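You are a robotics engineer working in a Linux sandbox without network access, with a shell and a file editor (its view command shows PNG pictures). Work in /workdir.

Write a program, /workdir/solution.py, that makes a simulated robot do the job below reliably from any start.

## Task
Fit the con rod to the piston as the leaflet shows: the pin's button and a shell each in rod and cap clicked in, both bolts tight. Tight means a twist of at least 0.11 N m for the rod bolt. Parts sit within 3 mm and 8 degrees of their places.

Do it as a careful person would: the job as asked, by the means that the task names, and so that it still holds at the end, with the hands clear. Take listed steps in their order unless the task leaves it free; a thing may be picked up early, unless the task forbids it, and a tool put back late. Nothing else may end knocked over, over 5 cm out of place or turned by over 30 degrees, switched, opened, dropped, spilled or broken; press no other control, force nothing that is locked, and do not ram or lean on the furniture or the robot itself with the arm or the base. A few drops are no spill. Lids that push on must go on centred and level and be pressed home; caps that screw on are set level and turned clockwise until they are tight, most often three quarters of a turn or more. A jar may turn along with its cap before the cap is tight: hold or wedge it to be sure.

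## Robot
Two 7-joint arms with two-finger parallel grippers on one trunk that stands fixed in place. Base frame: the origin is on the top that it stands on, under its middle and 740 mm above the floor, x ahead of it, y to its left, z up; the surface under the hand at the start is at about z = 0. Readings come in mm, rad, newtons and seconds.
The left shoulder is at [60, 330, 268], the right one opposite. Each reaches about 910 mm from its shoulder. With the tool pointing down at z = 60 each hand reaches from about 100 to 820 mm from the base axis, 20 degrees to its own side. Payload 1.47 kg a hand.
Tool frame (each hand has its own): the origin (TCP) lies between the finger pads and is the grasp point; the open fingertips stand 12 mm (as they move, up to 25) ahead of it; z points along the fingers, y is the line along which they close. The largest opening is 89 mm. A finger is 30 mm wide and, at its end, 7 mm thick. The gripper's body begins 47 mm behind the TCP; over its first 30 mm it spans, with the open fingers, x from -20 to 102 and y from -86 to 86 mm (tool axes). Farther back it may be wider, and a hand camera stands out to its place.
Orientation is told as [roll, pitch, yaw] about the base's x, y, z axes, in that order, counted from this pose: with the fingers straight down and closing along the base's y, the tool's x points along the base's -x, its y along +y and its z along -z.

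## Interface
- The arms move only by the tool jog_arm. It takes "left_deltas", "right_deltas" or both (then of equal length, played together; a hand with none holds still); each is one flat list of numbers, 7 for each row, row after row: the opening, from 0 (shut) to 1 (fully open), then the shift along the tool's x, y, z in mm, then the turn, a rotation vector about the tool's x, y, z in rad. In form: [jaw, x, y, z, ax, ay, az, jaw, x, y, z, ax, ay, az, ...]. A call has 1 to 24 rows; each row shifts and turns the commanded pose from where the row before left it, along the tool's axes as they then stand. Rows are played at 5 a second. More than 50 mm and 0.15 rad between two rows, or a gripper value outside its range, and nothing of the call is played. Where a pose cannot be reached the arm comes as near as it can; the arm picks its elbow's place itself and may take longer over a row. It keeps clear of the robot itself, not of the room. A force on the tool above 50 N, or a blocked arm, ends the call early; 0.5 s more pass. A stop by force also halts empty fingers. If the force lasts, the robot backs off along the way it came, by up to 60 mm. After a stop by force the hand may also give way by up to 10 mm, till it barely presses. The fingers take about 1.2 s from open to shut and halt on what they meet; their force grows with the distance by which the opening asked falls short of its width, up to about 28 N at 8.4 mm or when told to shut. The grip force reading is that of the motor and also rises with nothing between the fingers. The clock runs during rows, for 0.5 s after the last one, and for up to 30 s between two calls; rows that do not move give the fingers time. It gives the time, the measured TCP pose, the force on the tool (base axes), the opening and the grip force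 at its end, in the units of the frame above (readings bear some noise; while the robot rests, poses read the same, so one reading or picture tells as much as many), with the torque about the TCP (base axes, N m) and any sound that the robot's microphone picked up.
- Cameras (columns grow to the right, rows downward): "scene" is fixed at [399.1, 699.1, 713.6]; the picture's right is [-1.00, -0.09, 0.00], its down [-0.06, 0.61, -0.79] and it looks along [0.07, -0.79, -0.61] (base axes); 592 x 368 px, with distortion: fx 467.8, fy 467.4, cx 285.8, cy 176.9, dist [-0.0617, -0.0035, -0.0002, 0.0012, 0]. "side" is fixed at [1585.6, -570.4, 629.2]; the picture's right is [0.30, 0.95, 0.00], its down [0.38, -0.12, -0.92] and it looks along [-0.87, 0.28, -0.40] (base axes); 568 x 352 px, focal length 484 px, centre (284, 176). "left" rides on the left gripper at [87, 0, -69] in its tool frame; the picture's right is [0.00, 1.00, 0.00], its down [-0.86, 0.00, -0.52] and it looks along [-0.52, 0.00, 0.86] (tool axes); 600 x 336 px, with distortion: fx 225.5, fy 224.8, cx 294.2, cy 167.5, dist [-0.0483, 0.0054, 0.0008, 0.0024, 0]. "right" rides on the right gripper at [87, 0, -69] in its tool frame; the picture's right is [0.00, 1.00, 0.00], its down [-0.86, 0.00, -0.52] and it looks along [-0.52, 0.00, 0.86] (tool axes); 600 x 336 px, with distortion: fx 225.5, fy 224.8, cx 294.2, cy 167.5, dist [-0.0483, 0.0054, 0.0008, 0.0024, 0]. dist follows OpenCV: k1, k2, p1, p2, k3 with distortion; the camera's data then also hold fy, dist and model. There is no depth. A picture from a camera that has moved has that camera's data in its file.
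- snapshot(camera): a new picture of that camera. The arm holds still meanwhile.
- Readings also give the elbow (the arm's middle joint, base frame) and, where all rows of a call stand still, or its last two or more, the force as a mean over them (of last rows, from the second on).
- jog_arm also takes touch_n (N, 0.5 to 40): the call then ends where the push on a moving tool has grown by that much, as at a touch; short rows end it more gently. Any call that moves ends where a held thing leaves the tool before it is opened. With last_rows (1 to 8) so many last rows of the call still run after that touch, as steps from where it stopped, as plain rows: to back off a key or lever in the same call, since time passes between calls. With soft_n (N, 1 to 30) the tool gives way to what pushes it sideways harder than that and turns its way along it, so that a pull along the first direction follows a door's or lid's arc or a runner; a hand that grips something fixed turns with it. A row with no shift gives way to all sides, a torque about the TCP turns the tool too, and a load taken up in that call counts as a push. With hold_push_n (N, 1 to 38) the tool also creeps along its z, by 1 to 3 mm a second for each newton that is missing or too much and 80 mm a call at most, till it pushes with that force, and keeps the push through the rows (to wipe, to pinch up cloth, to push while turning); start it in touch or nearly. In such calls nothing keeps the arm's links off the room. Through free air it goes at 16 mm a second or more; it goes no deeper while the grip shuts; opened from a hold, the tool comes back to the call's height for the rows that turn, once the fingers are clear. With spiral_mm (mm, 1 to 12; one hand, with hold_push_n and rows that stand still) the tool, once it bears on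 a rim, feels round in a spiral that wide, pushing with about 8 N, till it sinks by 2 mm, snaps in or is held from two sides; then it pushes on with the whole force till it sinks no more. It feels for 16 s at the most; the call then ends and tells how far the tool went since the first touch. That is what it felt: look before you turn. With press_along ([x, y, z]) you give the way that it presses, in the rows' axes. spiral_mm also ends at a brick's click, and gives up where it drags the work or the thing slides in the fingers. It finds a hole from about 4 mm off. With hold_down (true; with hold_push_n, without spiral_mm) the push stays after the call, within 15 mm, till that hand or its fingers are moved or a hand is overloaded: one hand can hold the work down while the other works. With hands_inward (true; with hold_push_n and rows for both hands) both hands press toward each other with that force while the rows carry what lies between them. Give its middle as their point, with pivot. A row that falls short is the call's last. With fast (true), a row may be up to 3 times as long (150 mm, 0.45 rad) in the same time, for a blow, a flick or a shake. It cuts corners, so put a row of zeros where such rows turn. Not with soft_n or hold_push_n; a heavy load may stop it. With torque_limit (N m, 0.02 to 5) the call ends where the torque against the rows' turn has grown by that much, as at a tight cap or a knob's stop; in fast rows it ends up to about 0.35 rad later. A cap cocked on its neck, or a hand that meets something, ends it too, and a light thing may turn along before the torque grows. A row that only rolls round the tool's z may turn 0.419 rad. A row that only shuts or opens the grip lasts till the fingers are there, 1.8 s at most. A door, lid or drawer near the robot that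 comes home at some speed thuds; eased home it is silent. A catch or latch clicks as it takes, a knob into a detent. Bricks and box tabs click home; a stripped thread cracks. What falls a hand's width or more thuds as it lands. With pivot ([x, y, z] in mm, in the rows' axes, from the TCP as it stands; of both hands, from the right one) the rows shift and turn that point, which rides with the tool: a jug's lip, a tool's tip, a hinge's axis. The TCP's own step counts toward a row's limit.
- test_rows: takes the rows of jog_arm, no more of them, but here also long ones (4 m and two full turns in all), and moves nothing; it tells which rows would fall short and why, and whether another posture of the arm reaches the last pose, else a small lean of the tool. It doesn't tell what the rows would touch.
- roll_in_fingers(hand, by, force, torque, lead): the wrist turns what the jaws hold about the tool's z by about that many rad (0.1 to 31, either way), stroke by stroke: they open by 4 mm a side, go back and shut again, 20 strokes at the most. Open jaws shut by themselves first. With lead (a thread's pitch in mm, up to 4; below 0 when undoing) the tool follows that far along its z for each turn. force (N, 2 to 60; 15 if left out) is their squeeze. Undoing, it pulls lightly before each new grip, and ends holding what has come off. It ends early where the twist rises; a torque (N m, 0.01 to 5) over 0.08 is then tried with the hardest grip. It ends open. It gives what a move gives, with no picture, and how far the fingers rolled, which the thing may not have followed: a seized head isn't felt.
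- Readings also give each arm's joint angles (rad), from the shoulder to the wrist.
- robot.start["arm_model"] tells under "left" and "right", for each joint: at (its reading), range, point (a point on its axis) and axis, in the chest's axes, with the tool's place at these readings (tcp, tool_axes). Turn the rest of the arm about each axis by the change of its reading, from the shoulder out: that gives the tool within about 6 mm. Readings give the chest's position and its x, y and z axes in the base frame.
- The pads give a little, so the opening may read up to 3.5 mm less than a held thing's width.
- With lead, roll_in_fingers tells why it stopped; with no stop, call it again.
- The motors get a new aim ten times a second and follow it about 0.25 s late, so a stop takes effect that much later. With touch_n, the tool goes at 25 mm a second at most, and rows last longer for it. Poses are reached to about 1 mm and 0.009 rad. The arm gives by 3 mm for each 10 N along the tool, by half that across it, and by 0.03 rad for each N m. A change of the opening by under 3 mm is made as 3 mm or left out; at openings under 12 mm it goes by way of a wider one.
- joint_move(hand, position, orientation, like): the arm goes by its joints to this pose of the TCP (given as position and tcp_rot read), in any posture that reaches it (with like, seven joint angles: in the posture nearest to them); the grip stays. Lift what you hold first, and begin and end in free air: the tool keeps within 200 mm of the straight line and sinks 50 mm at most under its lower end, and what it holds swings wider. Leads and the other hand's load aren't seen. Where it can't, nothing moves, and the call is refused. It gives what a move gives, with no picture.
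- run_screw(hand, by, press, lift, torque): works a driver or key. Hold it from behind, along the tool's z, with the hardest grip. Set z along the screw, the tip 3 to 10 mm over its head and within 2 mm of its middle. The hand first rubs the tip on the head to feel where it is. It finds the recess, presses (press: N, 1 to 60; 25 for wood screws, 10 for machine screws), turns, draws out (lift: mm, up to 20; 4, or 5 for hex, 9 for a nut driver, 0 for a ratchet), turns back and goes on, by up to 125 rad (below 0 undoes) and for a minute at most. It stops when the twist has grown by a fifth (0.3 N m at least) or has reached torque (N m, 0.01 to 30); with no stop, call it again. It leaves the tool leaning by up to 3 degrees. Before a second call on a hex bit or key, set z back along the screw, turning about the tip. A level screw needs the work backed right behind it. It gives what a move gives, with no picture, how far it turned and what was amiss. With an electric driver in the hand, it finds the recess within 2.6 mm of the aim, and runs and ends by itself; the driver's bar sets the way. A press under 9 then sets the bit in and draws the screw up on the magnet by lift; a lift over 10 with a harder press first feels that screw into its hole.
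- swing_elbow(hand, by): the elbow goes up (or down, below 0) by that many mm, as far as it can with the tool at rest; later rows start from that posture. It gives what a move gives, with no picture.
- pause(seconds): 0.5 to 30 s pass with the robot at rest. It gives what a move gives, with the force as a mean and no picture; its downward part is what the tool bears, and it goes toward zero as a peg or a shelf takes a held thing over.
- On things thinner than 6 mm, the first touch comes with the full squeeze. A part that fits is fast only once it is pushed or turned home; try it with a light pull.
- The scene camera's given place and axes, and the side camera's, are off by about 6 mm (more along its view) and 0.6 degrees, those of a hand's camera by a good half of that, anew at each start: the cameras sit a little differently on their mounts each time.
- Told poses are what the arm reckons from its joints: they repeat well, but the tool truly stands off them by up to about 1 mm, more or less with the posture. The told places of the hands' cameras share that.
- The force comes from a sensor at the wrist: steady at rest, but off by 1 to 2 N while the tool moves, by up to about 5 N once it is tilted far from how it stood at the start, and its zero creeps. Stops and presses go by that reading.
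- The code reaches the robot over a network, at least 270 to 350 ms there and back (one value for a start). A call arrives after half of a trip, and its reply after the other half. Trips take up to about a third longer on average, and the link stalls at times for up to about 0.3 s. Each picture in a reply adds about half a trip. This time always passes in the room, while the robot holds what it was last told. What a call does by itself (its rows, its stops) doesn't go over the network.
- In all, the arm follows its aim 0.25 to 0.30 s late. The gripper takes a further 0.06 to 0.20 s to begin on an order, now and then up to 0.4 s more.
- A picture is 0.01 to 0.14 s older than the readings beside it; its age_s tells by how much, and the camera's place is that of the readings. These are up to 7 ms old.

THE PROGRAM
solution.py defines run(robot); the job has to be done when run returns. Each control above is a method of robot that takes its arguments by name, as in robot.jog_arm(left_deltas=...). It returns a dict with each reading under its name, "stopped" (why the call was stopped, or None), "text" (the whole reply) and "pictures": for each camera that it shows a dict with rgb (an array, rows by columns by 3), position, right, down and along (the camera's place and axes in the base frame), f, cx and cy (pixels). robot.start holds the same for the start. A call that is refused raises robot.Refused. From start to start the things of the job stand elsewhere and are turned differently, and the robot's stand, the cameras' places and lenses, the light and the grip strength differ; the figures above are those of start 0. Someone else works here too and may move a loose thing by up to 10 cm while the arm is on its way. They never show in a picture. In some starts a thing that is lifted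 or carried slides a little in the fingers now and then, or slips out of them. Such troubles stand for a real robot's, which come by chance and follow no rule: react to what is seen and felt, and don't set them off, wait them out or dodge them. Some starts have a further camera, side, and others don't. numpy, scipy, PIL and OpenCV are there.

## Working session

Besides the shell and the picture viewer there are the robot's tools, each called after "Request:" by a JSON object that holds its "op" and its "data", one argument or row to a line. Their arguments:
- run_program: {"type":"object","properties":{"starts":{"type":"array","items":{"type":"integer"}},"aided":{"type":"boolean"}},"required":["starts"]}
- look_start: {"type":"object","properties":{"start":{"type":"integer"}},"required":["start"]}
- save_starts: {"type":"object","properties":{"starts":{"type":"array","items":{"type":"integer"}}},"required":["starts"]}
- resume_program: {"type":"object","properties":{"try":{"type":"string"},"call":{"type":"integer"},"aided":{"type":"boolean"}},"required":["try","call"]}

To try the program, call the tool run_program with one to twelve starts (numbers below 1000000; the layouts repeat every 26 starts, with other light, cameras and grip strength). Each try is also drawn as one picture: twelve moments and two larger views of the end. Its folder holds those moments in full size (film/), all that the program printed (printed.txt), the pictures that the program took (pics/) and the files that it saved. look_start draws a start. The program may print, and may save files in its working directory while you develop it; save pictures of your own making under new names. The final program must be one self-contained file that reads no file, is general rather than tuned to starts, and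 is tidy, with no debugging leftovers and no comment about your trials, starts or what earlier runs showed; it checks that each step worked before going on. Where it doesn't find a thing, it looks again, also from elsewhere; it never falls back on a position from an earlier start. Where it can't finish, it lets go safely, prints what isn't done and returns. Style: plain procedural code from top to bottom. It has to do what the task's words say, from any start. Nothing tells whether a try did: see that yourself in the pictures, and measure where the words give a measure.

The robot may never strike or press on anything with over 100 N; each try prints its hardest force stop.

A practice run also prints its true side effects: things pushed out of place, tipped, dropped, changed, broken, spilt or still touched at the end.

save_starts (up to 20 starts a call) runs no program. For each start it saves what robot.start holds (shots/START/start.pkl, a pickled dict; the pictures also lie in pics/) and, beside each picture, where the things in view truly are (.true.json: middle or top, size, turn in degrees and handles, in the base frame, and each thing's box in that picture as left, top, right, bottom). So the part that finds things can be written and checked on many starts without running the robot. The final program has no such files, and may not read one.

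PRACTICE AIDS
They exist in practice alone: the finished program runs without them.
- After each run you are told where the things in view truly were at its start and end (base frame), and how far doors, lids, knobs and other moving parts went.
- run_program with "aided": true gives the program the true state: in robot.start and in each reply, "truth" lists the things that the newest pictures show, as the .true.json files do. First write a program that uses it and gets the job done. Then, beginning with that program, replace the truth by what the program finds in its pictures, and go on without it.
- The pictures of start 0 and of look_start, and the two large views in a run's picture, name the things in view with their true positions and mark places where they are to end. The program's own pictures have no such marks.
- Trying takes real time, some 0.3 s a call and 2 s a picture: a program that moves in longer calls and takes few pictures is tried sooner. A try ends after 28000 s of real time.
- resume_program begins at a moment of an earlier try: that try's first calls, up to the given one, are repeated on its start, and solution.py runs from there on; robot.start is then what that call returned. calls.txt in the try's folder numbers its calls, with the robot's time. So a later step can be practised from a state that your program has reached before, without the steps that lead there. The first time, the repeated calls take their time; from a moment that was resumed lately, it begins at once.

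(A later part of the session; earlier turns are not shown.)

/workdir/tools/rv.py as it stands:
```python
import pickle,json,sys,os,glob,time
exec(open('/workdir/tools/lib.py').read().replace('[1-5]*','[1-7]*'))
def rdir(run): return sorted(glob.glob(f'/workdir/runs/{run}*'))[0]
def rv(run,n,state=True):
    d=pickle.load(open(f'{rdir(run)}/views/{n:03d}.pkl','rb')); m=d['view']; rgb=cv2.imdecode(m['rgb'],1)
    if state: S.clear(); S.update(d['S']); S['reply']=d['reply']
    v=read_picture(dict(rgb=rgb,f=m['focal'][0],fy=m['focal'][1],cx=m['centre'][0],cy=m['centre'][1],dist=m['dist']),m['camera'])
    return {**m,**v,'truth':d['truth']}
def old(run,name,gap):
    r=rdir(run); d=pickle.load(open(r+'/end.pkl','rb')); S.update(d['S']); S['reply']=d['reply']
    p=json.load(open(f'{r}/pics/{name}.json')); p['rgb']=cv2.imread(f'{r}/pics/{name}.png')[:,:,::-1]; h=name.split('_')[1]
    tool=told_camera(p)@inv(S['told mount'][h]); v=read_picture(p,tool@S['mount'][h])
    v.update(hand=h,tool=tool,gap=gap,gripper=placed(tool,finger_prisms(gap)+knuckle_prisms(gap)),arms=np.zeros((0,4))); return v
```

```bash
cd /workdir; cat dev.py; cat tools/dry.py; cat src/45_shapes.py
```

```text
# ---------------- development helpers (not part of the final program)
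import time,pickle,os,traceback
np.set_printoptions(precision=2,suppress=True,linewidth=170)
def slim(v): return {**{k:x for k,x in v.items() if k not in ('light','slants','rgb','free','green','shade','foreign')},'rgb':v['rgb'].astype(np.uint8)}
def dump(tag,views=()):
    pickle.dump(dict(views=[slim(v) for v in views],S={k:x for k,x in S.items() if k not in ('robot','reply')},reply={k:x for k,x in S['reply'].items() if k!='pictures'}),open(tag+'.pkl','wb'))
def T2vec(T): return np.r_[T[:3,3],np.degrees(rotvec(T[:3,:3]))]
class Logged:
    def __init__(s,robot): s.r=robot; s.start=robot.start; s.Refused=robot.Refused; s.f=open('log.txt','w'); s.n=0; s.t=time.time()
    def __getattr__(s,name):
        def f(**k):
            short={a[:(1 if 'deltas' in a else 4)]:(len(b)//7 if 'deltas' in a else np.round(b,2).tolist() if isinstance(b,list) else b) for a,b in k.items() if a not in('position','orientation','like','hand')}
            h=k.get('hand') or k.get('camera') or ('left' if 'left_deltas' in k else 'right'); s.n+=1
            try: r=getattr(s.r,name)(**k)
            except s.Refused as e: s.n-=1; note('  ',name,short,'REFUSED',str(e)[:40],joints(h),np.array(k.get('like',0))*MIRROR[h],np.array(k.get('position',0)).round()); raise
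            if STRESS and name in('joint_move','jog_arm') and h in S.get('held',{}) and len(S['held'])==1 and LAST.get('drop') and not r['stopped'] and S['jaw'][h]==0 and r[h+'_position'][2]>90 and np.random.uniform()<STRESS:
                LAST['drop']=False; s.r.jog_arm(**{h+'_deltas':[min(1,(S['held'][h]['width']+25)/89),0,0,0,0,0,0]*2}); r=s.r.jog_arm(**{h+'_deltas':[0.]*14}); s.n+=2; r['stopped']='TEST DROP'
            if name=='snapshot': note(s.n,name,h); LAST['truth']=r.get('truth'); return r
            if 'like' in k: open('jm.txt','a').write(' '.join(map(str,[s.n,h,*np.round(k['like'],3),*r[h+'_joint angles'],*(arm_room(h,np.array([k['like'],r[h+'_joint angles']])*MIRROR[h]).round() if 'F' in S else (0,0))]))+'\n')
            extra=[l for l in r['text'].split('\n') if not l.startswith(('clock','left_','right_','chest','left joints','right joints','stopped','hardest press','stops so far'))]
            note(s.n,name[:5],h[0],short or '',r[h+'_position'],'f',r[h+'_contact_force'],'g',r[h+'_finger_gap'],(r['stopped'] or '').replace('the force on the tool changed by as much as was asked; the commanded pose now lies on the row','touch|').split('|')[0][:150],extra or '',('dq %.2f'%np.abs(np.array(r[h+'_joint angles'])-k['like']).max() if 'like' in k else ''))
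            return r
        return f
import re
def note(*a): print(re.sub(r'np.float64|array|[\'(){},]','',' '.join(map(str,a))).replace('  ',' '),file=LOG[0].f,flush=True)
LOG=[]; LAST={}
def logged(robot): LOG.append(Logged(robot)); return LOG[0]
_align=align
def align(sights,search):
    amount,q=_align(sights,search); LAST['all']=LAST.get('all',[])+[([(v,m,displaced(T,amount@w),c) for v,m,T,w,c in sights],q)]; return amount,q
def overlay(tag,sights):
    v=sights[-1][0]; px=[seen_edges(v,m,T,c)[1] for w,m,T,c in sights if w is v]
    a=np.concatenate(px) if len(sights)==1 or tag!='refresh' else px[-1]
    if not len(a): a=np.array([[200,100],[400,300]])
    lo,hi=np.maximum(a.min(0)-25,0).astype(int),(a.max(0)+25).astype(int); k=min(4,420/(hi-lo).max())
    im=cv2.resize((255*(v['rgb'][lo[1]:hi[1],lo[0]:hi[0],::-1]/255.)**.65).astype(np.uint8),None,fx=k,fy=k,interpolation=cv2.INTER_CUBIC)
    for i,p in enumerate(px):
        for x,y in (p-lo+.5)*k: cv2.circle(im,(int(x),int(y)),0,[(0,0,255),(0,255,255),(255,0,255),(255,255,0)][i%4],-1)
    os.makedirs('dbg',exist_ok=True); cv2.imwrite('dbg/%03d_%s.png'%(LOG[0].n,tag),im)
def watch(name,show):
    f=globals()[name]
    def g(*a,**k):
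        LAST['all']=[]; t=time.time(); before=dict(S.get('held',{})); r=f(*a,**k); qs=LAST['all']
        txt=show(r,before,*a)
        if txt is not None:
            note('   #',name,txt,np.array([q for _,q in qs[-4:]]) if name in DRAW else '','%.0fs'%(time.time()-t) if time.time()-t>3 else '')
            if name in DRAW and qs: overlay(name,max(qs[-4:] if name=='refresh' else qs[-1:],key=lambda e:e[1])[0] if name not in('examine','identify') else [(a[0][-1],SHAPES[r['kind']],r['T'],a[0][-1]['gripper'])] if name=='identify' else [(r,SHAPES[S['held'][a[0]]['kind']],r['tool']@S['held'][a[0]]['part'],gripper_prisms(a[0]))])
        return r
    globals()[name]=g
DRAW=('examine','refresh','insert_and_look','identify')
def _n(o): return o and (o['hand'],[i for k in HOLDS for i,h in enumerate(HOLDS[k]) if h is o['hold']][:1],round(o['cost'],1))
NAMES={'rod':'con rod','pin':'gudgeon pin','button':'pin button','dowel':'ring dowel','copper shell':'copper bearing shell','bright shell':'bright bearing shell','cap':'rod cap','lined cap':'rod cap','bolt':'rod bolt'}
def versus(kind,T,R):
    ts=[t for t in (LAST.get('truth') or []) if t['name']==NAMES[kind]]
    if not ts: return 'TRUE?'
    c=apply(T,MIDDLE[kind]); t=min(ts,key=lambda t:norm(t['centre']-c)); tilt=np.degrees(np.arccos(min(abs(T[2,2]),1)))
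    return 'TRUE',((t['centre']-c)@R).round(1),'tilt %d/%.0f'%(t['tilt'],tilt)
watch('examine',lambda r,b,h:(S['held'][h]['kind'],(T2vec(S['held'][h]['part']@inv(b[h]['part'])@frame(b[h]['pad']))-np.r_[b[h]['pad'],0,0,0]).round(1),versus(S['held'][h]['kind'],LAST['tool']@S['held'][h]['part'],pose(h)[:3,:3])))
watch('refresh',lambda r,b,v:(apply(r,v['tool'][:3,3])-v['tool'][:3,3],{n[:3]:T2vec(inv(S['F'])@fitted(n)).round(1).tolist() for n in ('piston','rod','lined cap') if n in S['fitted']}))
watch('identify',lambda r,b,vs,p:r and (r['kind'],r['rest'],round(r['score'],2),centre(r).round(),(centre(r)-centre(p)).round(1),versus(r['kind'],r['T'],np.eye(3))))
watch('review',lambda r,b,*a:[(p['kind'][:3]+str(p['rest']),int(100*p['score'])) for p in S['loose']])
watch('fetch',lambda r,b,*a:(r['hand'],round(r['cost'],1),r['poses'][1][:3,2]))
watch('take',lambda r,b,p,o:(p['kind'],_n(o)))
watch('press',lambda r,b,k,*a:(k,round(r,1)))
watch('insert',lambda r,b,n,k,s:(k,(inv(s())@fitted(n))[:3,3].round(1)))
watch('drag_clear',lambda r,b,p:(p['kind'],centre(p).round()));watch('put_down',lambda r,b,*a:'');watch('hand_over',lambda r,b,*a:'')
VIEWS=[]
_look=look
def look(hand):
    v=_look(hand); LAST['tool']=v['tool']; LAST['tools']=LAST.get('tools',[])[-3:]+[v['tool']]; m=slim(v); m['rgb']=cv2.imencode('.png',m['rgb'])[1]
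    os.makedirs('views',exist_ok=True); pickle.dump(dict(view=m,truth=LAST.get('truth'),S={k:x for k,x in S.items() if k not in ('robot','reply')},reply={k:x for k,x in S['reply'].items() if k!='pictures'}),open('views/%03d.pkl'%LOG[0].n,'wb')); return v
_do_step=do_step
def do_step(name,*a):
    i=[s[0] for s in STEPS].index(name); LAST['drop']=True; dump('step%d'%i); note('=====',i,name,'call',LOG[0].n,'%.0fs'%(time.time()-LOG[0].t)); _do_step(name,*a)
_print=print
def print(*a,**k):
    if not k and LOG: note('!!!',*a)
    _print(*a,**k)
_run=run
def run(robot):
    robot=logged(robot)
    try: (resume(robot) if RESUME else _run(robot))
    except Exception: note(traceback.format_exc()); raise
    finally: note('===== end %.0fs'%(time.time()-LOG[0].t)); dump('end')
RESUME=None; STRESS=0
def resume(robot):
    d,i,j=RESUME; S.update(pickle.loads(bytes.fromhex(STATE))); S.update(robot=robot,reply=robot.start)
    for step in STEPS[i:j]: do_step(*step)
# dry.py RUN [seed] [drop chance]: the whole job with a kinematic stand-in for the robot and perfect perception
exec(open('/workdir/tools/rv.py').read())
import traceback
class Fake:
    class Refused(Exception): pass
    def __init__(s,reply):
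        s.q={h:np.array(reply[h+'_joint angles'])*MIRROR[h] for h in HANDS}; s.gap={h:reply[h+'_finger_gap'] for h in HANDS}; s.n=0; s.width=None; s.low=[]; s.drop=0
    def reply(s,stopped=None,extra=''):
        r=dict(stopped=stopped,text=extra); s.n+=1
        for h in HANDS:
            T=tool_pose(h,s.q[h]); r.update({h+'_position':T[:3,3].tolist(),h+'_tcp_rot':euler(T),h+'_joint angles':(s.q[h]*MIRROR[h]).tolist(),h+'_finger_gap':s.gap[h],h+'_contact_force':[0,0,0]})
        return r
    def pause(s,**k): return s.reply()
    def joint_move(s,hand,position,orientation,like):
        s.q[hand]=np.array(like)*MIRROR[hand]
        if hand in S['held'] and len(S['held'])==1 and RNG.uniform()<s.drop and S.get('may drop'):
            S['may drop']=False; s.gap[hand]=0; kind=S['held'][hand]['kind']; WORLD.append(scatter(kind,np.array(position),60)); out('DROP',kind,WORLD[-1]['rest'],apply(inv(S['F']),centre(WORLD[-1])).round())
        return s.reply()
    def roll_in_fingers(s,**k): return s.reply('the twist rose to the torque')
    def jog_arm(s,left_deltas=None,right_deltas=None,**k):
        h='left' if left_deltas else 'right'; rows=np.reshape(left_deltas or right_deltas,(-1,7)); T=tool_pose(h,s.q[h])
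        for r in rows:
            if r[0]==0:
                if s.gap[h]>0 and h not in S['held']: s.gap[h]=s.width or 0
            else: s.gap[h]=r[0]*89
            N=T@frame(r[1:4],rot(r[4:]))
            if FLOOR and k.get('touch_n') and (N[:3,3]-FLOOR[0])@FLOOR[1]<0:
                N=moved(N,-((N[:3,3]-FLOOR[0])@FLOOR[1])*FLOOR[1]); s.q[h]=follow(h,s.q[h][None],N)[0][0]; return s.reply('touch','heard: snap')
            T=N; q,ok=follow(h,s.q[h][None],T)
            if not ok[0] or joint_room(q[0])<0 or allowed_room(T[None],gripper_balls(s.gap[h]))[0]<-4: out('JOG SHORT',h,ok,joint_room(q[0]).round(2),T[:3,3].round()); return s.reply()
            s.q[h]=q[0]
        return s.reply(None,'heard: snap')
FLOOR=[]; WORLD=[]
def out(*a): print(' ',*a,flush=True)
def scatter(kind,spot,spread):
    for k in range(1000):
        rests=[i for i,(T,_,_) in enumerate(RESTS[kind]) if apply(T,POINTS[kind])[:,2].min()<3]
        p=lying(kind,RNG.choice(rests),spot+RNG.normal(size=3)*spread,RNG.uniform(0,7)); pts=apply(p['T'],POINTS[kind][:200])
        if distances(pts,obstacles()).min()>2 and apply(inv(S['F']),pts)[:,1].min()>-250: return p
def look(hand): return dict(tool=pose(hand),hand=hand)
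def examine(hand): return look(hand)
def review(views,near=None,radius=0):
    if WORLD: set_loose(S['loose']+WORLD[:]); WORLD.clear()
read_bench=lambda v:v
identify=judge=lambda views,part:part
refresh=lambda v:np.eye(4)
fit=lambda views,m,T,*a,**k:(T,1.0)
def wrap(name,before,after=None):
    f=globals()[name]
    def g(*a,**k):
        before(*a,**k)
        try: return f(*a,**k)
        finally:
            if after: after()
    globals()[name]=g
def setw(w): S['robot'].width=w
def num(hold): return [i for k in HOLDS for i,h in enumerate(HOLDS[k]) if np.allclose(h['part'],hold.get('meant',hold['part'])) and h['fits']==hold['fits'] and h['cost']==hold['cost']][:1]
wrap('take',lambda p,o:(setw(o['hold']['width']),V and out('take',p['kind'],o['hand'],num(o['hold']),round(o['cost'],1))),lambda:setw(None))
wrap('hand_over',lambda g,hold,r:(setw(hold['width']),out('handover',S['held'][g]['kind'],num(hold))),lambda:setw(None))
wrap('feed',lambda h,o,*a:(setw(23.8),o['hold']['way'][1][2,3]>25 and out('feed',num(o['hold']),round(o['cost'],1))),lambda:setw(None))
wrap('put_down',lambda h,*a:out('put down',S['held'][h]['kind']))
def _drag(p): out('drag',p['kind'],p['rest'],apply(inv(S['F']),centre(p)).round()); DRAG[:]=[p]
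DRAG=[]
wrap('drag_clear',_drag,lambda:WORLD.append(scatter(DRAG[0]['kind'],centre(DRAG[0]),70)))
_settle=settle
def settle(hand,T,point=(0,0,0)):
    fr=sys._getframe(1); L=fr.f_locals
    if fr.f_code.co_name=='press': FLOOR[:]=[L['end'][:3,3],L['there'][:3,2]]; V and out('press',L['kind'],hand,round(L['option']['cost'],1),T[:3,2].round(1))
    if fr.f_code.co_name=='lead_in': FLOOR[:]=[L['tool_at'](L['way'][-1])[:3,3],L['there'][:3,2]]; V and out('place',L['kind'],hand,T[:3,2].round(1))
wrap('press',lambda *a:0,lambda:FLOOR.clear()); wrap('lead_in',lambda *a:0,lambda:FLOOR.clear())
TIMES=[]
_jp=joint_path
def joint_path(*a):
    t=time.time(); r=_jp(*a); TIMES.append((time.time()-t,r is not None)); return r
def dry(run,seed=0,drop=0,first=0,last=99,verbose=False):
    global RNG,V; RNG=np.random.default_rng(seed); V=verbose; t=time.time(); TIMES.clear(); WORLD.clear()
    d=pickle.load(open(f'{rdir(run)}/step0.pkl','rb')); S.clear(); S.update(d['S']); S['robot']=Fake(d['reply']); S['reply']=S['robot'].reply(); S['robot'].drop=drop
    S['failures']=0; S['aim']={h:pose(h) for h in HANDS}; S['obstacles'].update(ROBOT); set_fixture(S['F']); choose_parking()
    for k in set(S['to fit']):
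        for _ in range(S['to fit'].count(k)-sum(p['kind']==k for p in S['loose'])): set_loose(S['loose']+[scatter(k,np.array([350,0,0]),120)])
    set_loose(S['loose']); print('==',run,seed,S['F'][:2,3].round(),flush=True)
    try:
        for step in STEPS[:last]:
            S['may drop']=True; do_step(*step)
        clear_hands(); print('  OK',end='')
    except (Trouble,Hopeless) as e: print('  FAILED',step[0],e,end=''); pickle.dump({k:v for k,v in S.items() if k!='robot'},open(f'/tmp/fail_{run}.pkl','wb'))
    print(' %.0fs calls %d paths %d failed %d in %.0fs'%(time.time()-t,S['robot'].n,len(TIMES),sum(not ok for _,ok in TIMES),sum(a for a,_ in TIMES)),flush=True)
if __name__=='__main__' and len(sys.argv)>1:
    for run in sys.argv[1].split(','): dry(run,int(os.environ.get('SEED',0)),float(os.environ.get('DROP',0)),last=int(os.environ.get('LAST',99)),verbose=bool(os.environ.get('V')))


# ----------------------------------------------------------------------------------------------
# The things of the job. Rod, cap and shells have their origin in the middle of the big end, with
# x through the bolts and z as they stand when fitted; round parts have z along their axis.
# The fixture's x runs through its posts and its y along the piston's bore, the way the pin goes in.
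# ----------------------------------------------------------------------------------------------
BORE_HEIGHT, SPLIT_HEIGHT, BOLT_SPAN, CAP_HEIGHT = 54.0, 194.0, 34.0, 34.0
SIDES = (-1, 1)
HALF_TURN, UPSIDE_DOWN = turn(EZ, np.pi), turn(EX, np.pi)
ON_SIDE = turn(EX, np.pi / 2)


def half_ring(outer, inner, half_width, side):
    return prism(ALONG_Y, -half_width, half_width, np.r_[arc(outer, 0, 180 * side, step=10), arc(inner, 180 * side, 0, step=10)])


def finger_prisms(gap):
    y, z = gap / 2, tip(gap)
    return [part for s in SIDES for part in (cuboid((-14.6, 14.6), (s * y, s * (y + 2)), (z - 38.1, z - 0.8)),
                                             cuboid((-16.1, 16.1), (s * (y + 2), s * (y + 6.9)), (z - 38.3, z)),
                                             cuboid((-7.9, 7.9), (s * (y + 6.9), s * (y + 14)), (z - 58, z - 11.2)))]


def knuckle_prisms(gap):
    y, z = gap / 2 + 11, tip(gap) - 48
    return [prism(ALONG_X, -16, 16, [(s * (y - 12), z + 4), (s * (y - 5), z + 10), (s * (y + 7), z + 10), (s * (y + 50), z - 25),
                                     (s * 50, -75), (0, -75), (0, -45)]) for s in SIDES]


def fixture_prisms():
    found = [cuboid((-95.2, 95.2), (-56.3, 56.3), (0, 9.7)), tube(9.7, 21.6, 50, 42.5)]
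    for s in SIDES:
        found += [tube(9.7, 11.8, 7.9, 0, (s * 82, t * 43)) for t in SIDES]
        found += [cuboid((s * 56.8, s * 70.7), (-15.8, 15.8), (9.7, 170.6)), cuboid((s * 29.6, s * 56.8), (-15.8, 15.8), (163.1, 170.6)),
                  cuboid((s * 46.9, s * 72), (-16, 16), (170.6, 184.6))]
        found += [cuboid((s * 34, s * 42.8), (t * 12.6, t * 16), (170.6, 184.6)) for t in SIDES]
    return found


def piston_prisms():
    bosses = [prism(ALONG_Y, s * 13, s * 33.3, circle(18, (0, BORE_HEIGHT)), circle(12.6, (0, BORE_HEIGHT))) for s in SIDES]
    skirts = [prism(np.eye(4), 34, 78, np.r_[arc(42, a - 50, a + 50, step=10), arc(38, a + 50, a - 50, step=10)]) for a in (0, 180)]
    return [tube(12, 34, 42), *bosses, *skirts, prism(ALONG_Y, -41, -33.3, circle(12, (0, BORE_HEIGHT)))]


def rod_prisms():
    found = [half_ring(32.5, 25.4, 12, -1), prism(ALONG_Y, -11, 11, circle(17.5, (0, -140)), circle(12.6, (0, -140))),
             prism(ALONG_Y, -3, 3, [(-11.2, -30), (11.2, -30), (6.1, -125), (-6.1, -125)])]
    for s in SIDES:
        found += [tube(-22, -6, 8.3, 4, (s * BOLT_SPAN, 0)), tube(-6, 0, 8.3, 6.6, (s * BOLT_SPAN, 0)),
                  prism(ALONG_Y, -7, 7, [(s * 15.5, -28), (s * 11.2, -28), (s * 6.1, -128), (s * 10.4, -128)])]
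    return found


def cap_prisms():
    return [half_ring(32.5, 25.4, 12, 1)] + [tube(low, high, 8.3, bore, (s * BOLT_SPAN, 0))
                                             for s in SIDES for low, high, bore in ((0, 10, 6.7), (10, CAP_HEIGHT, 4.3))]


def leaflet_prisms():
    board = prism(ALONG_X, -210, 210, [(-96, 0), (-94, 0), (96, 264), (94, 265)])
    return [board, cuboid((-210, 210), (-96, 96), (0, 2)), prism(ALONG_X, -110, 110, [(-94, 0), (96, 0), (96, 264)])]


SHELL = [half_ring(25.1, 22.5, 11, -1)]
PRISMS = {"fixture": fixture_prisms(), "piston": piston_prisms(), "rod": rod_prisms(), "cap": cap_prisms(),
          "lined cap": cap_prisms() + placed(UPSIDE_DOWN, SHELL), "copper shell": SHELL, "bright shell": SHELL,
          "pin": [tube(-31.3, 31.3, 11.9, 6.3)], "button": [tube(0, 12, 5.5), tube(12, 20, 11.9)], "dowel": [tube(-8, 8, 6, 4)],
          "bolt": [tube(-47.7, 0, 3.8), tube(0, 2, 8.2), tube(2, 13.8, 7.6)], "leaflet": leaflet_prisms()}
SHAPES = {kind: shape(prisms, {"fixture": 2.0, "leaflet": 6.0}.get(kind, 0.8)) for kind, prisms in PRISMS.items()}

# How each part can lie on the bench: its pose, the turn about the vertical after which it looks the same (0 if round),
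# and how much less likely that is than the way it is laid out.
SHELL_RESTS = [(shift(z=25.1), 180, 0), (shift(z=11) @ ON_SIDE, 360, 1), (UPSIDE_DOWN, 180, 1)]
CAP_RESTS = [(shift(z=CAP_HEIGHT) @ UPSIDE_DOWN, 180, 0), (shift(z=12) @ ON_SIDE, 360, 1), (np.eye(4), 180, 1)]
RESTS = {"rod": [(shift(z=12) @ ON_SIDE @ shift(z=79), 360, 0)],
         "pin": [(shift(z=26) @ ON_SIDE, 180, 0), (shift(z=12) @ ON_SIDE, 180, 0), (shift(z=31.5), 0, 1)],
         "button": [(np.eye(4), 0, 0), (shift(z=20) @ UPSIDE_DOWN, 0, 0.3), (shift(z=9.5) @ turn(EX, rad(57)) @ shift(z=-10), 360, 0.3),
                    (shift(z=12) @ ON_SIDE @ shift(z=-12), 360, 1)],
         "dowel": [(shift(z=8), 0, 0), (shift(z=6) @ ON_SIDE, 180, 1)],
         "copper shell": SHELL_RESTS, "bright shell": SHELL_RESTS, "cap": CAP_RESTS, "lined cap": CAP_RESTS,
         "bolt": [(shift(z=6.4) @ turn(EX, rad(85)) @ shift(z=17), 360, 0)]}
MIDDLE = {kind: (SHAPES[kind]["edges"][:, 0].min(axis=0) + SHAPES[kind]["edges"][:, 0].max(axis=0)) / 2 for kind in RESTS}
# How red each part looks and how bright beside the mat, as logarithms.
TINTS = {"rod": (0, -0.3), "cap": (0, -0.4), "lined cap": (0, -0.25), "pin": (0, 0.15), "button": (0, 0.4), "dowel": (-0.12, -0.45),
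         "copper shell": (0.38, -0.3), "bright shell": (0, 0.05), "bolt": (-0.1, -0.8)}
```

```bash
cd /workdir; cat tools/rv.py tools/t45.py tools/t31.py; ls runs; sed -i "/^wrap('feed'/d" tools/dry.py; tail -30 solution.py | cut -c1-220
```

```text
import pickle,json,sys,os,glob,time
exec(open('/workdir/tools/lib.py').read().replace('[1-5]*','[1-7]*'))
def rdir(run): return sorted(glob.glob(f'/workdir/runs/{run}*'))[0]
def rv(run,n,state=True):
    d=pickle.load(open(f'{rdir(run)}/views/{n:03d}.pkl','rb')); m=d['view']; rgb=cv2.imdecode(m['rgb'],1)
    if state: S.clear(); S.update(d['S']); S['reply']=d['reply']
    v=read_picture(dict(rgb=rgb,f=m['focal'][0],fy=m['focal'][1],cx=m['centre'][0],cy=m['centre'][1],dist=m['dist']),m['camera'])
    return {**m,**v,'truth':d['truth']}
def old(run,name,gap):
    r=rdir(run); d=pickle.load(open(r+'/end.pkl','rb')); S.update(d['S']); S['reply']=d['reply']
    p=json.load(open(f'{r}/pics/{name}.json')); p['rgb']=cv2.imread(f'{r}/pics/{name}.png')[:,:,::-1]; h=name.split('_')[1]
    tool=told_camera(p)@inv(S['told mount'][h]); v=read_picture(p,tool@S['mount'][h])
    v.update(hand=h,tool=tool,gap=gap,gripper=placed(tool,finger_prisms(gap)+knuckle_prisms(gap)),arms=np.zeros((0,4))); return v
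exec(open('tools/dry.py').read().split("if __name__")[0])
def setup(run):
    global RNG,V; RNG=np.random.default_rng(0); V=0
    d=pickle.load(open(f'{rdir(run)}/step0.pkl','rb')); S.clear(); S.update(d['S']); S['robot']=Fake(d['reply']); S['reply']=S['robot'].reply()
    S['failures']=0; S['aim']={h:pose(h) for h in HANDS}; S['obstacles'].update(ROBOT); set_fixture(S['F']); choose_parking()
    set_loose([p for p in S['loose'] if p['kind'] not in('rod','pin')]); set_fitted('rod','rod',S['F']@shift(z=SPLIT_HEIGHT))
def rooms(poses,gaps):
    st=np.array(dense(poses,12,.1)); b=np.concatenate([gripper_balls(g) for g in gaps]); f=b[:,3]<5
    n,l=tool_room(st,b[f],ASSEMBLY); return n.min(),np.min(tool_room(st,b[~f])),allowed_room(st,b).min()
if __name__=='__main__':
  for run in sys.argv[1].split(','):
    setup(run); seat=fitted('piston')@shift(z=BORE_HEIGHT)@ALONG_Y; print('==',run)
    for depth in (15,25,34,42,48):
        res=[]
        for tilt in (35,50,58,65,72,78,84,90,100):
            for side,hold in enumerate(holds((0,4,31.3),EX,-EZ,depth,23.8,(tilt,))):
                for G in spins(36):
                    poses=[seat@G@shift(z=z)@inv(hold['part']) for z in (68,depth+6)]
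                    if poses[0][2,2]>0.15: continue
                    r=rooms(poses,[31])
                    if min(r)<-3: continue
                    c=[course(h,poses)[0] for h in HANDS]
                    z=S['F'][:3,:3].T@poses[0][:3,2]
                    res.append((min(r[0]+2,r[1],r[2]+1.5),'t%d s%d a%d'%(tilt,side,np.degrees(np.arctan2(z[0],-z[2]))),np.round(r).astype(int).tolist(),[round(x[0],1) if len(x) else '-' for x in c]))
        ok=sorted([r for r in res if r[3]!=['-','-']],key=lambda r:-r[0]); print(depth,len(res),len(ok),'  '.join('%s %s %s'%r[1:] for r in ok[:4]).replace('np.float64','').replace(', ',',').replace("'",''))
exec(open('tools/rv.py').read())
def state(run,i):
    d=pickle.load(open(f'{rdir(run)}/step{i}.pkl','rb')); S.clear(); S.update(d['S']); S['reply']=d['reply']; S['failures']=0
SEATS={'rod':(0,lambda:in_fixture("fixture", shift(z=SPLIT_HEIGHT))),'pin':(1,lambda:in_fixture("piston", shift(z=BORE_HEIGHT) @ ALONG_Y)),'button':(2,lambda:in_fixture("piston", shift(0, -21.3, BORE_HEIGHT) @ ALONG_Y)),
 'dowel':(4,lambda:in_fixture("rod", shift(BOLT_SPAN, 0, 2))),'copper shell':(5,lambda:in_fixture("rod", np.eye(4))),'lined cap':(7,lambda:in_fixture("rod", np.eye(4))),'bolt':(9,lambda:bolt_seat(1))}
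if __name__=='__main__' and len(sys.argv)>1:
  for kind in sys.argv[2:] or SEATS:
    state(sys.argv[1],SEATS[kind][0]); t=time.time()
    on=prospects(kind,SEATS[kind][1]()())
    print(kind,'%.0fs'%(time.time()-t),detours(kind,on)[0])
    for h in HANDS: print('  ',h,' '.join('%d:%.1f'%(n,on[h,n][0]) for n in range(len(HOLDS[kind])) if on[h,n][0]<np.inf))
003_start0
004_start0
005_start0
006_start0
007_start0
008_start0
009_start0
010_start0
011_start0
012_start0
013_start0
014_start0
015_start0
016_start0
017_start1
017_start11
017_start13
017_start15
017_start18
017_start19
017_start21
017_start22
017_start23
017_start25
018_start15
018_start21
019_start0
019_start11
019_start15
019_start19
019_start21
019_start23
020_start0
021_start0
022_start0
023_start0
024_start0
024_start2
025_start0
025_start1
025_start3
025_start5
025_start6
025_start9
026_start15
026_start21
026_start9
027_start21
027_start9
028_start0
028_start1
028_start3
028_start4
028_start5
028_start6
029_start5
030_start5
031_start10
031_start12
031_start14
031_start5
031_start7
031_start8
032_start14
032_start16
032_start17
032_start20
032_start22
032_start24
033_start11
033_start15
033_start18
033_start19
033_start21
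033_start23
034_start5
035_start5
036_start11
_look=look
def look(hand):
    v=_look(hand); LAST['tool']=v['tool']; LAST['tools']=LAST.get('tools',[])[-3:]+[v['tool']]; m=slim(v); m['rgb']=cv2.imencode('.png',m['rgb'])[1]
    os.makedirs('views',exist_ok=True); pickle.dump(dict(view=m,truth=LAST.get('truth'),S={k:x for k,x in S.items() if k not in ('robot','reply')},reply={k:x for k,x in S['reply'].items() if k!='pictures'}),open('views/%
_do_step=do_step
def do_step(name,*a):
    i=[s[0] for s in STEPS].index(name); LAST['drop']=True; dump('step%d'%i); note('=====',i,name,'call',LOG[0].n,'%.0fs'%(time.time()-LOG[0].t)); _do_step(name,*a)
_print=print
def print(*a,**k):
    if not k and LOG: note('!!!',*a)
    _print(*a,**k)
_run=run
def run(robot):
    robot=logged(robot)
    try: (resume(robot) if RESUME else _run(robot))
    except Exception: note(traceback.format_exc()); raise
    finally: note('===== end %.0fs'%(time.time()-LOG[0].t)); dump('end')
RESUME=None; STRESS=0
def resume(robot):
    d,i,j=RESUME; S.update(pickle.loads(bytes.fromhex(STATE))); S.update(robot=robot,reply=robot.start)
    for step in STEPS[i:j]: do_step(*step)
RESUME=('033_start11', 1, 1)
STATE='800495107b0000000000007d94288c096f62737461636c6573947d94288c046d617374945d94288c166e756d70792e5f636f72652e6d756c74696172726179948c0c5f7265636f6e7374727563749493948c056e756d7079948c076e6461727261799493944b008594430
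def resume(robot):
    d,i,j=RESUME; S.update(pickle.loads(bytes.fromhex(STATE))); S.update(robot=robot,reply=robot.start); set_fixture(S['F']); S['obstacles'].update(ROBOT); choose_parking()
    def truth(tag):
        for t in robot.snapshot(camera='scene')['truth']:
            if t['name'] in('slipper piston','con rod'): note('  #',tag,t['name'],t['centre'],t['yaw'],t['tilt'])
    truth('before'); turn_by_rod(np.pi); truth('after'); do_step(*STEPS[1]); do_step(*STEPS[2]); truth('button'); dump('turned')
    turn_by_rod(np.pi); truth('back'); fit_rod(); truth('pressed')
```

```bash
cd /workdir; cat src/55_look.py src/57_find.py
```

```text
# ----------------------------------------------------------------------------------------------
# Taking pictures and finding the fixture
# ----------------------------------------------------------------------------------------------
BENCH_LOW, BENCH_HIGH = np.array([-660.0, -248.0]), np.array([600.0, 500.0])  # in the fixture's frame


def told_camera(picture):
    return frame(picture["position"], axes(picture["along"], picture["down"]))


def gripper_prisms(hand):
    gap = reading(hand, "finger_gap")
    return placed(pose(hand), finger_prisms(gap) + knuckle_prisms(gap))


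def hand_view(hand, picture):
    view = read_picture(picture, pose(hand) @ S["mount"][hand])
    gap = reading(hand, "finger_gap")
    gripper = gripper_prisms(hand) + (gripper_prisms(OTHER[hand]) if gap_between(*map(pose, HANDS))[0] < 200 else [])
    view.update(hand=hand, tool=pose(hand), gap=gap, gripper=gripper, arms=np.concatenate([whole_arm(OTHER[hand]), whole_arm(hand)[:12]]))
    return view


def look(hand):
    return hand_view(hand, S["robot"].snapshot(camera=hand)["pictures"][hand])


def mount_ways(view, shifts, turns):
    return freedoms(view["camera"][:3, 3], view["tool"][:3, :3], (shifts,) * 3, (turns,) * 3)


def finger_sight(view, ways):
    return view, shape(finger_prisms(view["gap"]), 0.8), view["tool"], ways, placed(view["tool"], knuckle_prisms(view["gap"]))


def correct_mount(views, move):
    """Corrects a hand's camera by the move that its first view took for the things that it shows."""
    view = views[0]
    S["mount"][view["hand"]] = mount = inv(displaced(view["tool"], move)) @ view["camera"]
    for view in views:
        view["camera"] = view["tool"] @ mount


def calibrate_on_fingers(views):
    """Finds how a hand's camera sits on its mount from pictures of the hand's own fingers."""
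    sights = [finger_sight(view, mount_ways(view, 4, 0.4)) for view in views]
    amount, _ = max((align(sights, True) for _ in range(5)), key=lambda found: found[1])
    correct_mount(views, amount @ sights[0][3])


def calibrate_on_fixture(views, F):
    """Fits the fixture's pose and both cameras' mounts together, and tells how well they fit."""
    for search in (True, False, False):
        if search:
            F = fit(views, SHAPES["fixture"], F, freedoms(F[:3, 3], np.eye(3), (6, 6, 0), (0, 0, 1.5)), placed(F, PRISMS["piston"]))[0]
        own = np.zeros((15, 6))
        own[12:] = freedoms(F[:3, 3], np.eye(3), (3, 3, 0), (0, 0, 0.5))
        sights, firsts = [], {}
        for view in views:
            ways = np.zeros((15, 6))
            ways[6 * HANDS.index(view["hand"]):][:6] = mount_ways(view, 1.5, 0.4)
            firsts.setdefault(view["hand"], ways)
            sights += [finger_sight(view, ways), (view, SHAPES["fixture"], F, ways + own, view["gripper"] + placed(F, PRISMS["piston"]))]
        amount, quality = align(sights, False)
        F = displaced(F, amount @ own)
        for hand, ways in firsts.items():
            correct_mount([view for view in views if view["hand"] == hand], amount @ ways)
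    return F, quality


def colours(view):
    """Where a picture is blue, and how green and how bright it is (as logarithms)."""
    r, g, b = np.moveaxis(cv2.GaussianBlur(view["rgb"], (0, 0), 0.7) + 4, 2, 0)
    return (b > 1.1 * g + 2) & (g > 1.08 * r + 3), np.log(g / r), np.log(r + g + b)


def best_place(evidence, marks, angles):
    """The pose on the bench at which the marks (x, y, z, layer) gather the most evidence, and how much.

    Evidence is a list of views, each with its layers: pictures of what speaks for a mark and against it."""
    step, pad, size = 6.0, 75, (150, 290)
    grid = np.stack(np.meshgrid(np.arange(-pad, size[0] + pad), np.arange(-pad, size[1] + pad) - size[1] // 2, indexing="ij"), axis=2) * step
    votes = {(z, layer): sum(sample(layers[layer], project(view, np.dstack([grid, np.full(grid.shape[:2], z)]))) for view, layers in evidence)
             for z, layer in {mark[2:] for mark in marks}}
    found = []
    for angle in angles:
        cells = pad + np.round(apply(turn(EZ, angle), np.array(marks)[:, :3]) / step).astype(int)
        score = sum(votes[mark[2:]][i:i + size[0], j:j + size[1]] for mark, (i, j, _) in zip(marks, cells))
        i, j = np.unravel_index(score.argmax(), score.shape)
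        found.append((shift(*grid[pad + i, pad + j]) @ turn(EZ, angle), score[i, j] / len(marks)))
    return max(found, key=lambda entry: entry[1])


def rough_fixture(views):
    """The fixture's pose from where the pictures show the blue of its posts and holders."""
    marks = [(s * x, 0, z, 0) for s in SIDES for x, z in ((64, 60), (64, 100), (64, 140), (64, 175), (45, 175))]
    marks += [(0, s * 48, 15, 0) for s in SIDES] + [(x, 45, 5, 0) for x in (190, 250, 310, -420, -355, -290)]
    away = [cv2.distanceTransform((~colours(view)[0]).astype(np.uint8), cv2.DIST_L2, 3) for view in views]
    return best_place([(view, [np.exp(-(np.minimum(d, 30) / 6) ** 2) - 0.35]) for view, d in zip(views, away)], marks, rad(np.arange(0, 360, 2)))


def view_options(target, distance, slants=(0, 25, 45), azimuths=np.arange(0, 360, 45)):
    """Tool poses from which a hand's camera looks at a point."""
    found = []
    for slant in rad(slants):
        for azimuth in rad(azimuths):
            ahead = np.sin(slant) * heading(azimuth) - np.cos(slant) * EZ
            down = np.cos(slant) * heading(azimuth) + np.sin(slant) * EZ
            for side in SIDES if slant else (1,):
                T = frame(target - distance * ahead, axes(ahead, side * down)) @ inv(S["told mount"]["right"])
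                room, height = tool_room([T], gripper_balls(FULL_GAP))
                if min(room[0] - 15, height[0] - S["unknown height"] - 15) > 0:
                    found.append({"poses": [T], "cost": 2.5 * abs(slant - rad(slants[0])) + max(1 - room[0] / 60, 0)})
    return found


def view_from(option):
    hand = take_up(option)
    if hand in S["held"]:
        return examine(hand)
    if reading(hand, "finger_gap") < FULL_GAP - 4:
        set_gap(hand, FULL_GAP)
    return look(hand)


def tour(targets, height):
    """Views of these points from above, as far as they can be reached."""
    hands = list(S["held"]) or HANDS
    options = [cheapest(view_options(target, height) + view_options(target, height + 120, (40, 55)), hands) for target in targets]
    views = []
    for option in sorted(filter(None, options), key=lambda o: o["hand"]):
        try:
            views.append(view_from(cheapest([option], [option["hand"]]) or option))
        except Trouble as trouble:
            print("a view is left out:", trouble)
    return views


def set_fixture(F):
    S["F"] = F
    S["obstacles"].update(bench_obstacles(F))


# ----------------------------------------------------------------------------------------------
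# Finding the loose parts
# ----------------------------------------------------------------------------------------------
def solid_prisms(solid):
    """An obstacle as prisms, in slices so that it still shows where it reaches behind a camera."""
    T, half, radius = solid
    levels = np.linspace(-half[2], half[2], int(half[2] / 25) + 2)
    return placed(T, [tube(*zs, radius) if radius else cuboid(*zip(-half[:2], half[:2]), zs) for zs in zip(levels, levels[1:])])


def standing(skip=()):
    """Prisms of all that stands on the bench for good, or has been fitted, and can hide a part."""
    found = [p for name in (*ROBOT, "cartons") for solid in S["obstacles"][name] for p in solid_prisms(solid)]
    return found + [p for name, (kind, T) in S["fitted"].items() if name not in skip for p in placed(T, PRISMS[kind])]


def arm_mask(view):
    mask = silhouette(view, view["gripper"])
    depth = apply(inv(view["camera"]), view["arms"][:, :3])[:, 2]
    for ball in view["arms"][depth > view["arms"][:, 3]]:
        across = axes(ball[:3] - view["camera"][:3, 3], EY + 0.3 * EX)[:, :2]
        cv2.fillConvexPoly(mask, np.round(project(view, ball[:3] + circle(ball[3] + 4) @ across.T)).astype(np.int32), 1)
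    return mask


def read_bench(view):
    """Adds to a view which pixels show free bench top, and how much each differs from the mat (0 to 1)."""
    blue, green, bright = colours(view)
    rows, columns = green.shape
    pixels = np.stack(np.meshgrid(np.arange(0, columns, 4), np.arange(0, rows, 4)), axis=2) + 1.5
    spots = apply(inv(S["F"]), sight(view, pixels, 0))[..., :2]
    bench = np.all((spots > BENCH_LOW) & (spots < BENCH_HIGH), axis=2).astype(np.uint8)
    covered = cv2.dilate(arm_mask(view) | silhouette(view, standing()), np.ones((5, 5), np.uint8))
    free = (cv2.resize(bench, None, fx=4, fy=4, interpolation=cv2.INTER_NEAREST)[:rows, :columns] > 0) & (covered == 0)
    mat = free & ~blue & (green > 0.6 * np.median(green[free])) if free.any() else free
    usual = []
    for layer in (green, bright):
        small = [cv2.resize((mat * a).astype(np.float32), None, fx=0.25, fy=0.25, interpolation=cv2.INTER_AREA) for a in (layer, 1)]
        total, share = (cv2.GaussianBlur(a, (0, 0), 3.5) + 0.01 * cv2.GaussianBlur(a, (0, 0), 15) + 1e-5 * a.mean() for a in small)
        usual.append(cv2.resize(total / np.maximum(share, 1e-12), (columns, rows)))
    greyer = np.clip(((usual[0] - green) / np.maximum(usual[0], 0.15) - 0.25) / 0.5, 0, 1)
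    lit = np.clip((np.abs(bright - usual[1]) - 0.2) / 0.5, 0, 1)
    view.update(free=free.astype(np.float32), green=green, shade=bright - usual[1], foreign=((1 - (1 - greyer) * (1 - lit)) * free * ~blue).astype(np.float32))
    return view


def find_leaflet(views):
    """The leaflet's pose, from a pale board that has the green mat before it and beside it, and how well that fits."""
    evidence = []
    for view in map(read_bench, views):
        usual = np.percentile(view["green"][view["free"] > 0], 75) if view["free"].any() else 1.0
        mat = np.clip(view["green"] / usual * 4 - 1.5, 0, 1).astype(np.float32)
        evidence.append((view, [(1 - mat) * view["free"] - 2 * mat, (2 * mat - 1) * view["free"]]))
    marks = [(x, -95 + 0.72 * z, z, 0) for x in (-200, -100, 0, 100, 200) for z in (10, 80, 160, 250)]
    marks += [(x, -108, 0, 1) for x in np.arange(-200, 201, 40)] + [(s * 222, y, 0, 1) for s in SIDES for y in (-100, -80)]
    ahead = np.arctan2(S["F"][1, 0], S["F"][0, 0])
    T, score = best_place(evidence, marks, ahead + rad(np.arange(-50, 51, 2)))
    return fit(views, SHAPES["leaflet"], T, freedoms(T[:3, 3], np.eye(3), (5, 5, 0), (0, 0, 1.2)))[0], score


def surface_points(kind):
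    """Points spread over a part's surface, in its own frame."""
    found = []
    for p in PRISMS[kind]:
        grid = np.stack(np.meshgrid(*[np.arange(a + 0.7, b, 1.5) for a, b in zip(p["a"].min(axis=0), p["a"].max(axis=0))]), axis=2).reshape(-1, 2)
        grid = grid[within(p, grid)]
        levels = np.linspace(p["low"] + 0.5, p["high"] - 0.5, int((p["high"] - p["low"]) / 1.5) + 1)
        found.append(apply(p["T"], np.c_[np.tile(grid, (len(levels), 1)), np.repeat(levels, len(grid))]))
    found = np.concatenate(found)
    return found[RANDOM.permutation(len(found))[:2500]]


POINTS = {kind: surface_points(kind) for kind in RESTS}
SIZE = {kind: norm(POINTS[kind] - MIDDLE[kind], axis=1).max() for kind in RESTS}


def stencil(view, kind, T, scale):
    """A part's outline in a view shrunk by scale, with a band round it, and the pixel of its first corner."""
    pixels = (project(view, apply(T, POINTS[kind])) + 0.5) / scale - 0.5
    corner = np.floor(pixels.min(axis=0)).astype(int) - 4
    cells = np.round(pixels - corner).astype(int)
    inside = np.zeros(cells.max(axis=0)[::-1] + 5, np.uint8)
    inside[cells[:, 1], cells[:, 0]] = 1
    inside = cv2.morphologyEx(inside, cv2.MORPH_CLOSE, np.ones((3, 3), np.uint8))
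    return inside.astype(np.float32), (cv2.dilate(inside, np.ones((7, 7), np.uint8)) - inside).astype(np.float32), corner


def cut(image, first, size):
    return sample(image, np.stack(np.meshgrid(np.arange(size[0]), np.arange(size[1])), axis=2) + first)


def guesses(view, wanted, near=None, radius=0.0):
    """Poses at which parts of the wanted kinds and rests would explain a patch that differs from the mat."""
    labels, _ = ndimage.label(ndimage.binary_closing(view["foreign"] > 0.5, iterations=2))
    found = []
    for number, box in enumerate(ndimage.find_objects(labels), 1):
        pixels = np.argwhere(labels[box] == number)[:, ::-1] + [box[1].start, box[0].start]
        spot = sight(view, pixels.mean(axis=0), 12)
        ray = spot - view["camera"][:3, 3]
        grain = (ray @ view["camera"][:3, 2]) / view["focal"][0]
        if grain > 2.6 or -ray[2] < 0.45 * norm(ray) or (near is not None and norm((spot - near)[:2]) > radius + 40):
            continue
        scale = max(1.0, 1.5 / grain)
        shrunk = [cv2.resize(view[name], None, fx=1 / scale, fy=1 / scale, interpolation=cv2.INTER_AREA) for name in ("foreign", "free")]
        low, high = pixels.min(axis=0) / scale, pixels.max(axis=0) / scale
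        for kind, rest in wanted:
            lying, period, rarity = RESTS[kind][rest]
            span = 1.3 * SIZE[kind] / grain / scale + 8
            first = np.minimum(low - span, high - 1.7 * span).astype(int)
            seen, known = (cut(image, first, np.maximum(high + span, low + 1.7 * span) - first) for image in shrunk)
            tries = []
            for angle in rad(np.arange(0, period or 1, 10 if SIZE[kind] > 28 else 15)):
                T = turn(EZ, angle) @ lying
                T = moved(T, (spot - apply(T, MIDDLE[kind])) * [1, 1, 0])
                inside, band, corner = stencil(view, kind, T, scale)
                if not 0.2 < len(pixels) / scale ** 2 / inside.sum() < (60 if rarity < 1 else 3) or np.any(np.greater(inside.shape, seen.shape)):
                    break
                hit, spill, shown = (cv2.matchTemplate(a, b, cv2.TM_CCORR) for a, b in ((seen, inside), (seen, band), (known, inside)))
                overlap = hit / (0.7 * shown + 0.3 * inside.sum() + spill)
                row, column = np.unravel_index(overlap.argmax(), overlap.shape)
                middle = apply(T, MIDDLE[kind])
                there = sight(view, project(view, middle) + (first + [column, row] - corner) * scale, middle[2])
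                tries.append({"overlap": overlap[row, column], "kind": kind, "rest": rest, "T": moved(T, there - middle)})
            found += sorted(tries, key=lambda guess: -guess["overlap"])[:1]
    return [guess for guess in found if guess["overlap"] > 0.3]


def centre(part):
    return apply(part["T"], MIDDLE[part["kind"]])


def looks(views, part):
    """How well a part covers what differs from the mat, how much of it is seen, and how red and how bright it is."""
    sums = np.zeros(5)
    for view in views:
        if framed(view, project(view, centre(part)), 0):
            scale = max(1.0, 250 / norm(centre(part) - view["camera"][:3, 3]))
            inside, band, corner = stencil(view, part["kind"], part["T"], scale)
            area = (np.stack(np.meshgrid(*[np.arange(n) for n in inside.shape[::-1]]), axis=2) + corner + 0.5) * scale - 0.5
            foreign, free, green, shade = (sample(view[name], area) for name in ("foreign", "free", "green", "shade"))
            hit = foreign * inside
            sums += np.array([hit.sum(), (free * inside).sum(), (foreign * band).sum(), (hit * green).sum(), (hit * shade).sum()]) * scale ** 2
    hit, shown, spill, green, shade = sums
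    return hit / (shown + spill + 5), shown, -green / (hit + 1), shade / (hit + 1)


def judge(views, part):
    """The part fitted to the views that show it, with a score from 0 to 1; None if they show too little of it."""
    views = [view for view in views if framed(view, project(view, centre(part)), -10)]
    if looks(views, part)[1] < 25:
        return None
    model = SHAPES[part["kind"]]
    level = fit(views, model, part["T"], freedoms(centre(part), np.eye(3), (2, 2, 0.7), (0, 0, 5)))
    leaning = fit(views, model, level[0], freedoms(centre(part), np.eye(3), (1, 1, 1.5), (5, 5, 3)))
    T, quality = leaning if leaning[1] > level[1] + 0.05 else level
    return {**part, "T": T, "score": quality * likeness(views, {**part, "T": T})}


def identify(views, part):
    """Like judge, but unless the part fits very well as it is, it is tried in all the ways that it can lie."""
    kind, best = part["kind"], judge(views, part)
    if not best or best["score"] > 0.45:
        return best
    ahead, target = (best["T"] @ inv(RESTS[kind][part["rest"]][0]))[:3, 0], project(views[-1], apply(best["T"], POINTS[kind])).mean(axis=0)
    for rest, (lying, period, _) in enumerate(RESTS[kind]):
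        for angle in rad(np.arange(0, period or 1, 15 if SIZE[kind] < 20 else 180)):
            T = turn(EZ, angle + np.arctan2(ahead[1], ahead[0])) @ lying
            middle = apply(T, POINTS[kind].mean(axis=0))
            guess = {**part, "rest": rest, "T": moved(T, sight(views[-1], target, middle[2]) - middle)}
            other = judge(views, guess) if likeness(views, guess) > best["score"] else None
            best = other if other and other["score"] > best["score"] + 0.02 else best
    return best


def likeness(views, part):
    overlap, shown, red, shade = looks(views, part)
    (usual_red, usual_shade), rarity = TINTS[part["kind"]], RESTS[part["kind"]][part["rest"]][2]
    tint = np.exp(-((red - usual_red) / 0.25) ** 2 - ((shade - usual_shade) / 0.7 / (1 + rarity)) ** 2)
    return overlap * tint * shown / (shown + 25) * (1 - 0.15 * rarity)


def clashing(views, a, b):
    """Whether two parts claim the same patch, on the bench or in all the views that show them."""
    if norm(centre(a) - centre(b)) > SIZE[a["kind"]] + SIZE[b["kind"]] + 40:
        return False
    points = [apply(part["T"], POINTS[part["kind"]][:400]) for part in (a, b)]

    def shared(flats):
        gaps = cdist(*[flat[:, :2] for flat in flats])
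        return max(np.mean(gaps.min(axis=0) < 3), np.mean(gaps.min(axis=1) < 3))

    seen = [shared([sight(view, project(view, p), 0) for p in points]) for view in views if framed(view, project(view, centre(a)), 0)]
    return shared(points) > 0.25 or min(seen, default=0) > 0.6


def boxes(kind, T):
    return [block(T @ p["T"], (*p["a"].min(axis=0), p["low"]), (*p["a"].max(axis=0), p["high"])) for p in PRISMS[kind]]


def set_loose(parts):
    kinds = [part["kind"] for part in parts]
    S["loose"] = [{**part, "name": f"loose {part['kind']} {kinds[:number].count(part['kind'])}"} for number, part in enumerate(parts)]
    S["obstacles"] = {name: solids for name, solids in S["obstacles"].items() if not name.startswith("loose")}
    S["obstacles"].update({part["name"]: boxes(part["kind"], part["T"]) for part in S["loose"]})


def review(views, near=None, radius=0.0):
    """Brings the list of loose parts up to date with these views, near a point or all over the bench."""
    views = [read_bench(view) for view in views]
    wanted = [(kind, rest) for kind in set(S["to fit"]) for rest, (_, _, rarity) in enumerate(RESTS[kind]) if rarity < 1 or kind in S["dropped"]]
    fresh = []
    for guess in sorted((g for view in views for g in guesses(view, wanted, near, radius)), key=lambda g: -g["overlap"]):
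        if not any((g["kind"], g["rest"]) == (guess["kind"], guess["rest"]) and norm(centre(g) - centre(guess)) < 6 for g in fresh):
            fresh.append(guess)
    found, kept = [], []
    for part in S["loose"]:
        close = near is not None and norm((centre(part) - near)[:2]) < radius
        found.append(close and judge(views, part) or {**part, "score": min(part["score"], 0.25)})
    for like, guess in sorted(((likeness(views, guess), guess) for guess in fresh), key=lambda entry: -entry[0]):
        if like > 0.22 and not any(part["score"] > 0.7 * like and clashing(views, part, guess) for part in found):
            found += filter(None, [judge(views, guess)])
    for part in sorted(found, key=lambda p: -p["score"] * SIZE[p["kind"]] ** 0.25):
        same = sum(other["kind"] == part["kind"] for other in kept)
        if part["score"] > 0.1 and same < S["to fit"].count(part["kind"]) and not any(clashing(views, part, other) for other in kept):
            kept.append(part)
    set_loose(kept)
```

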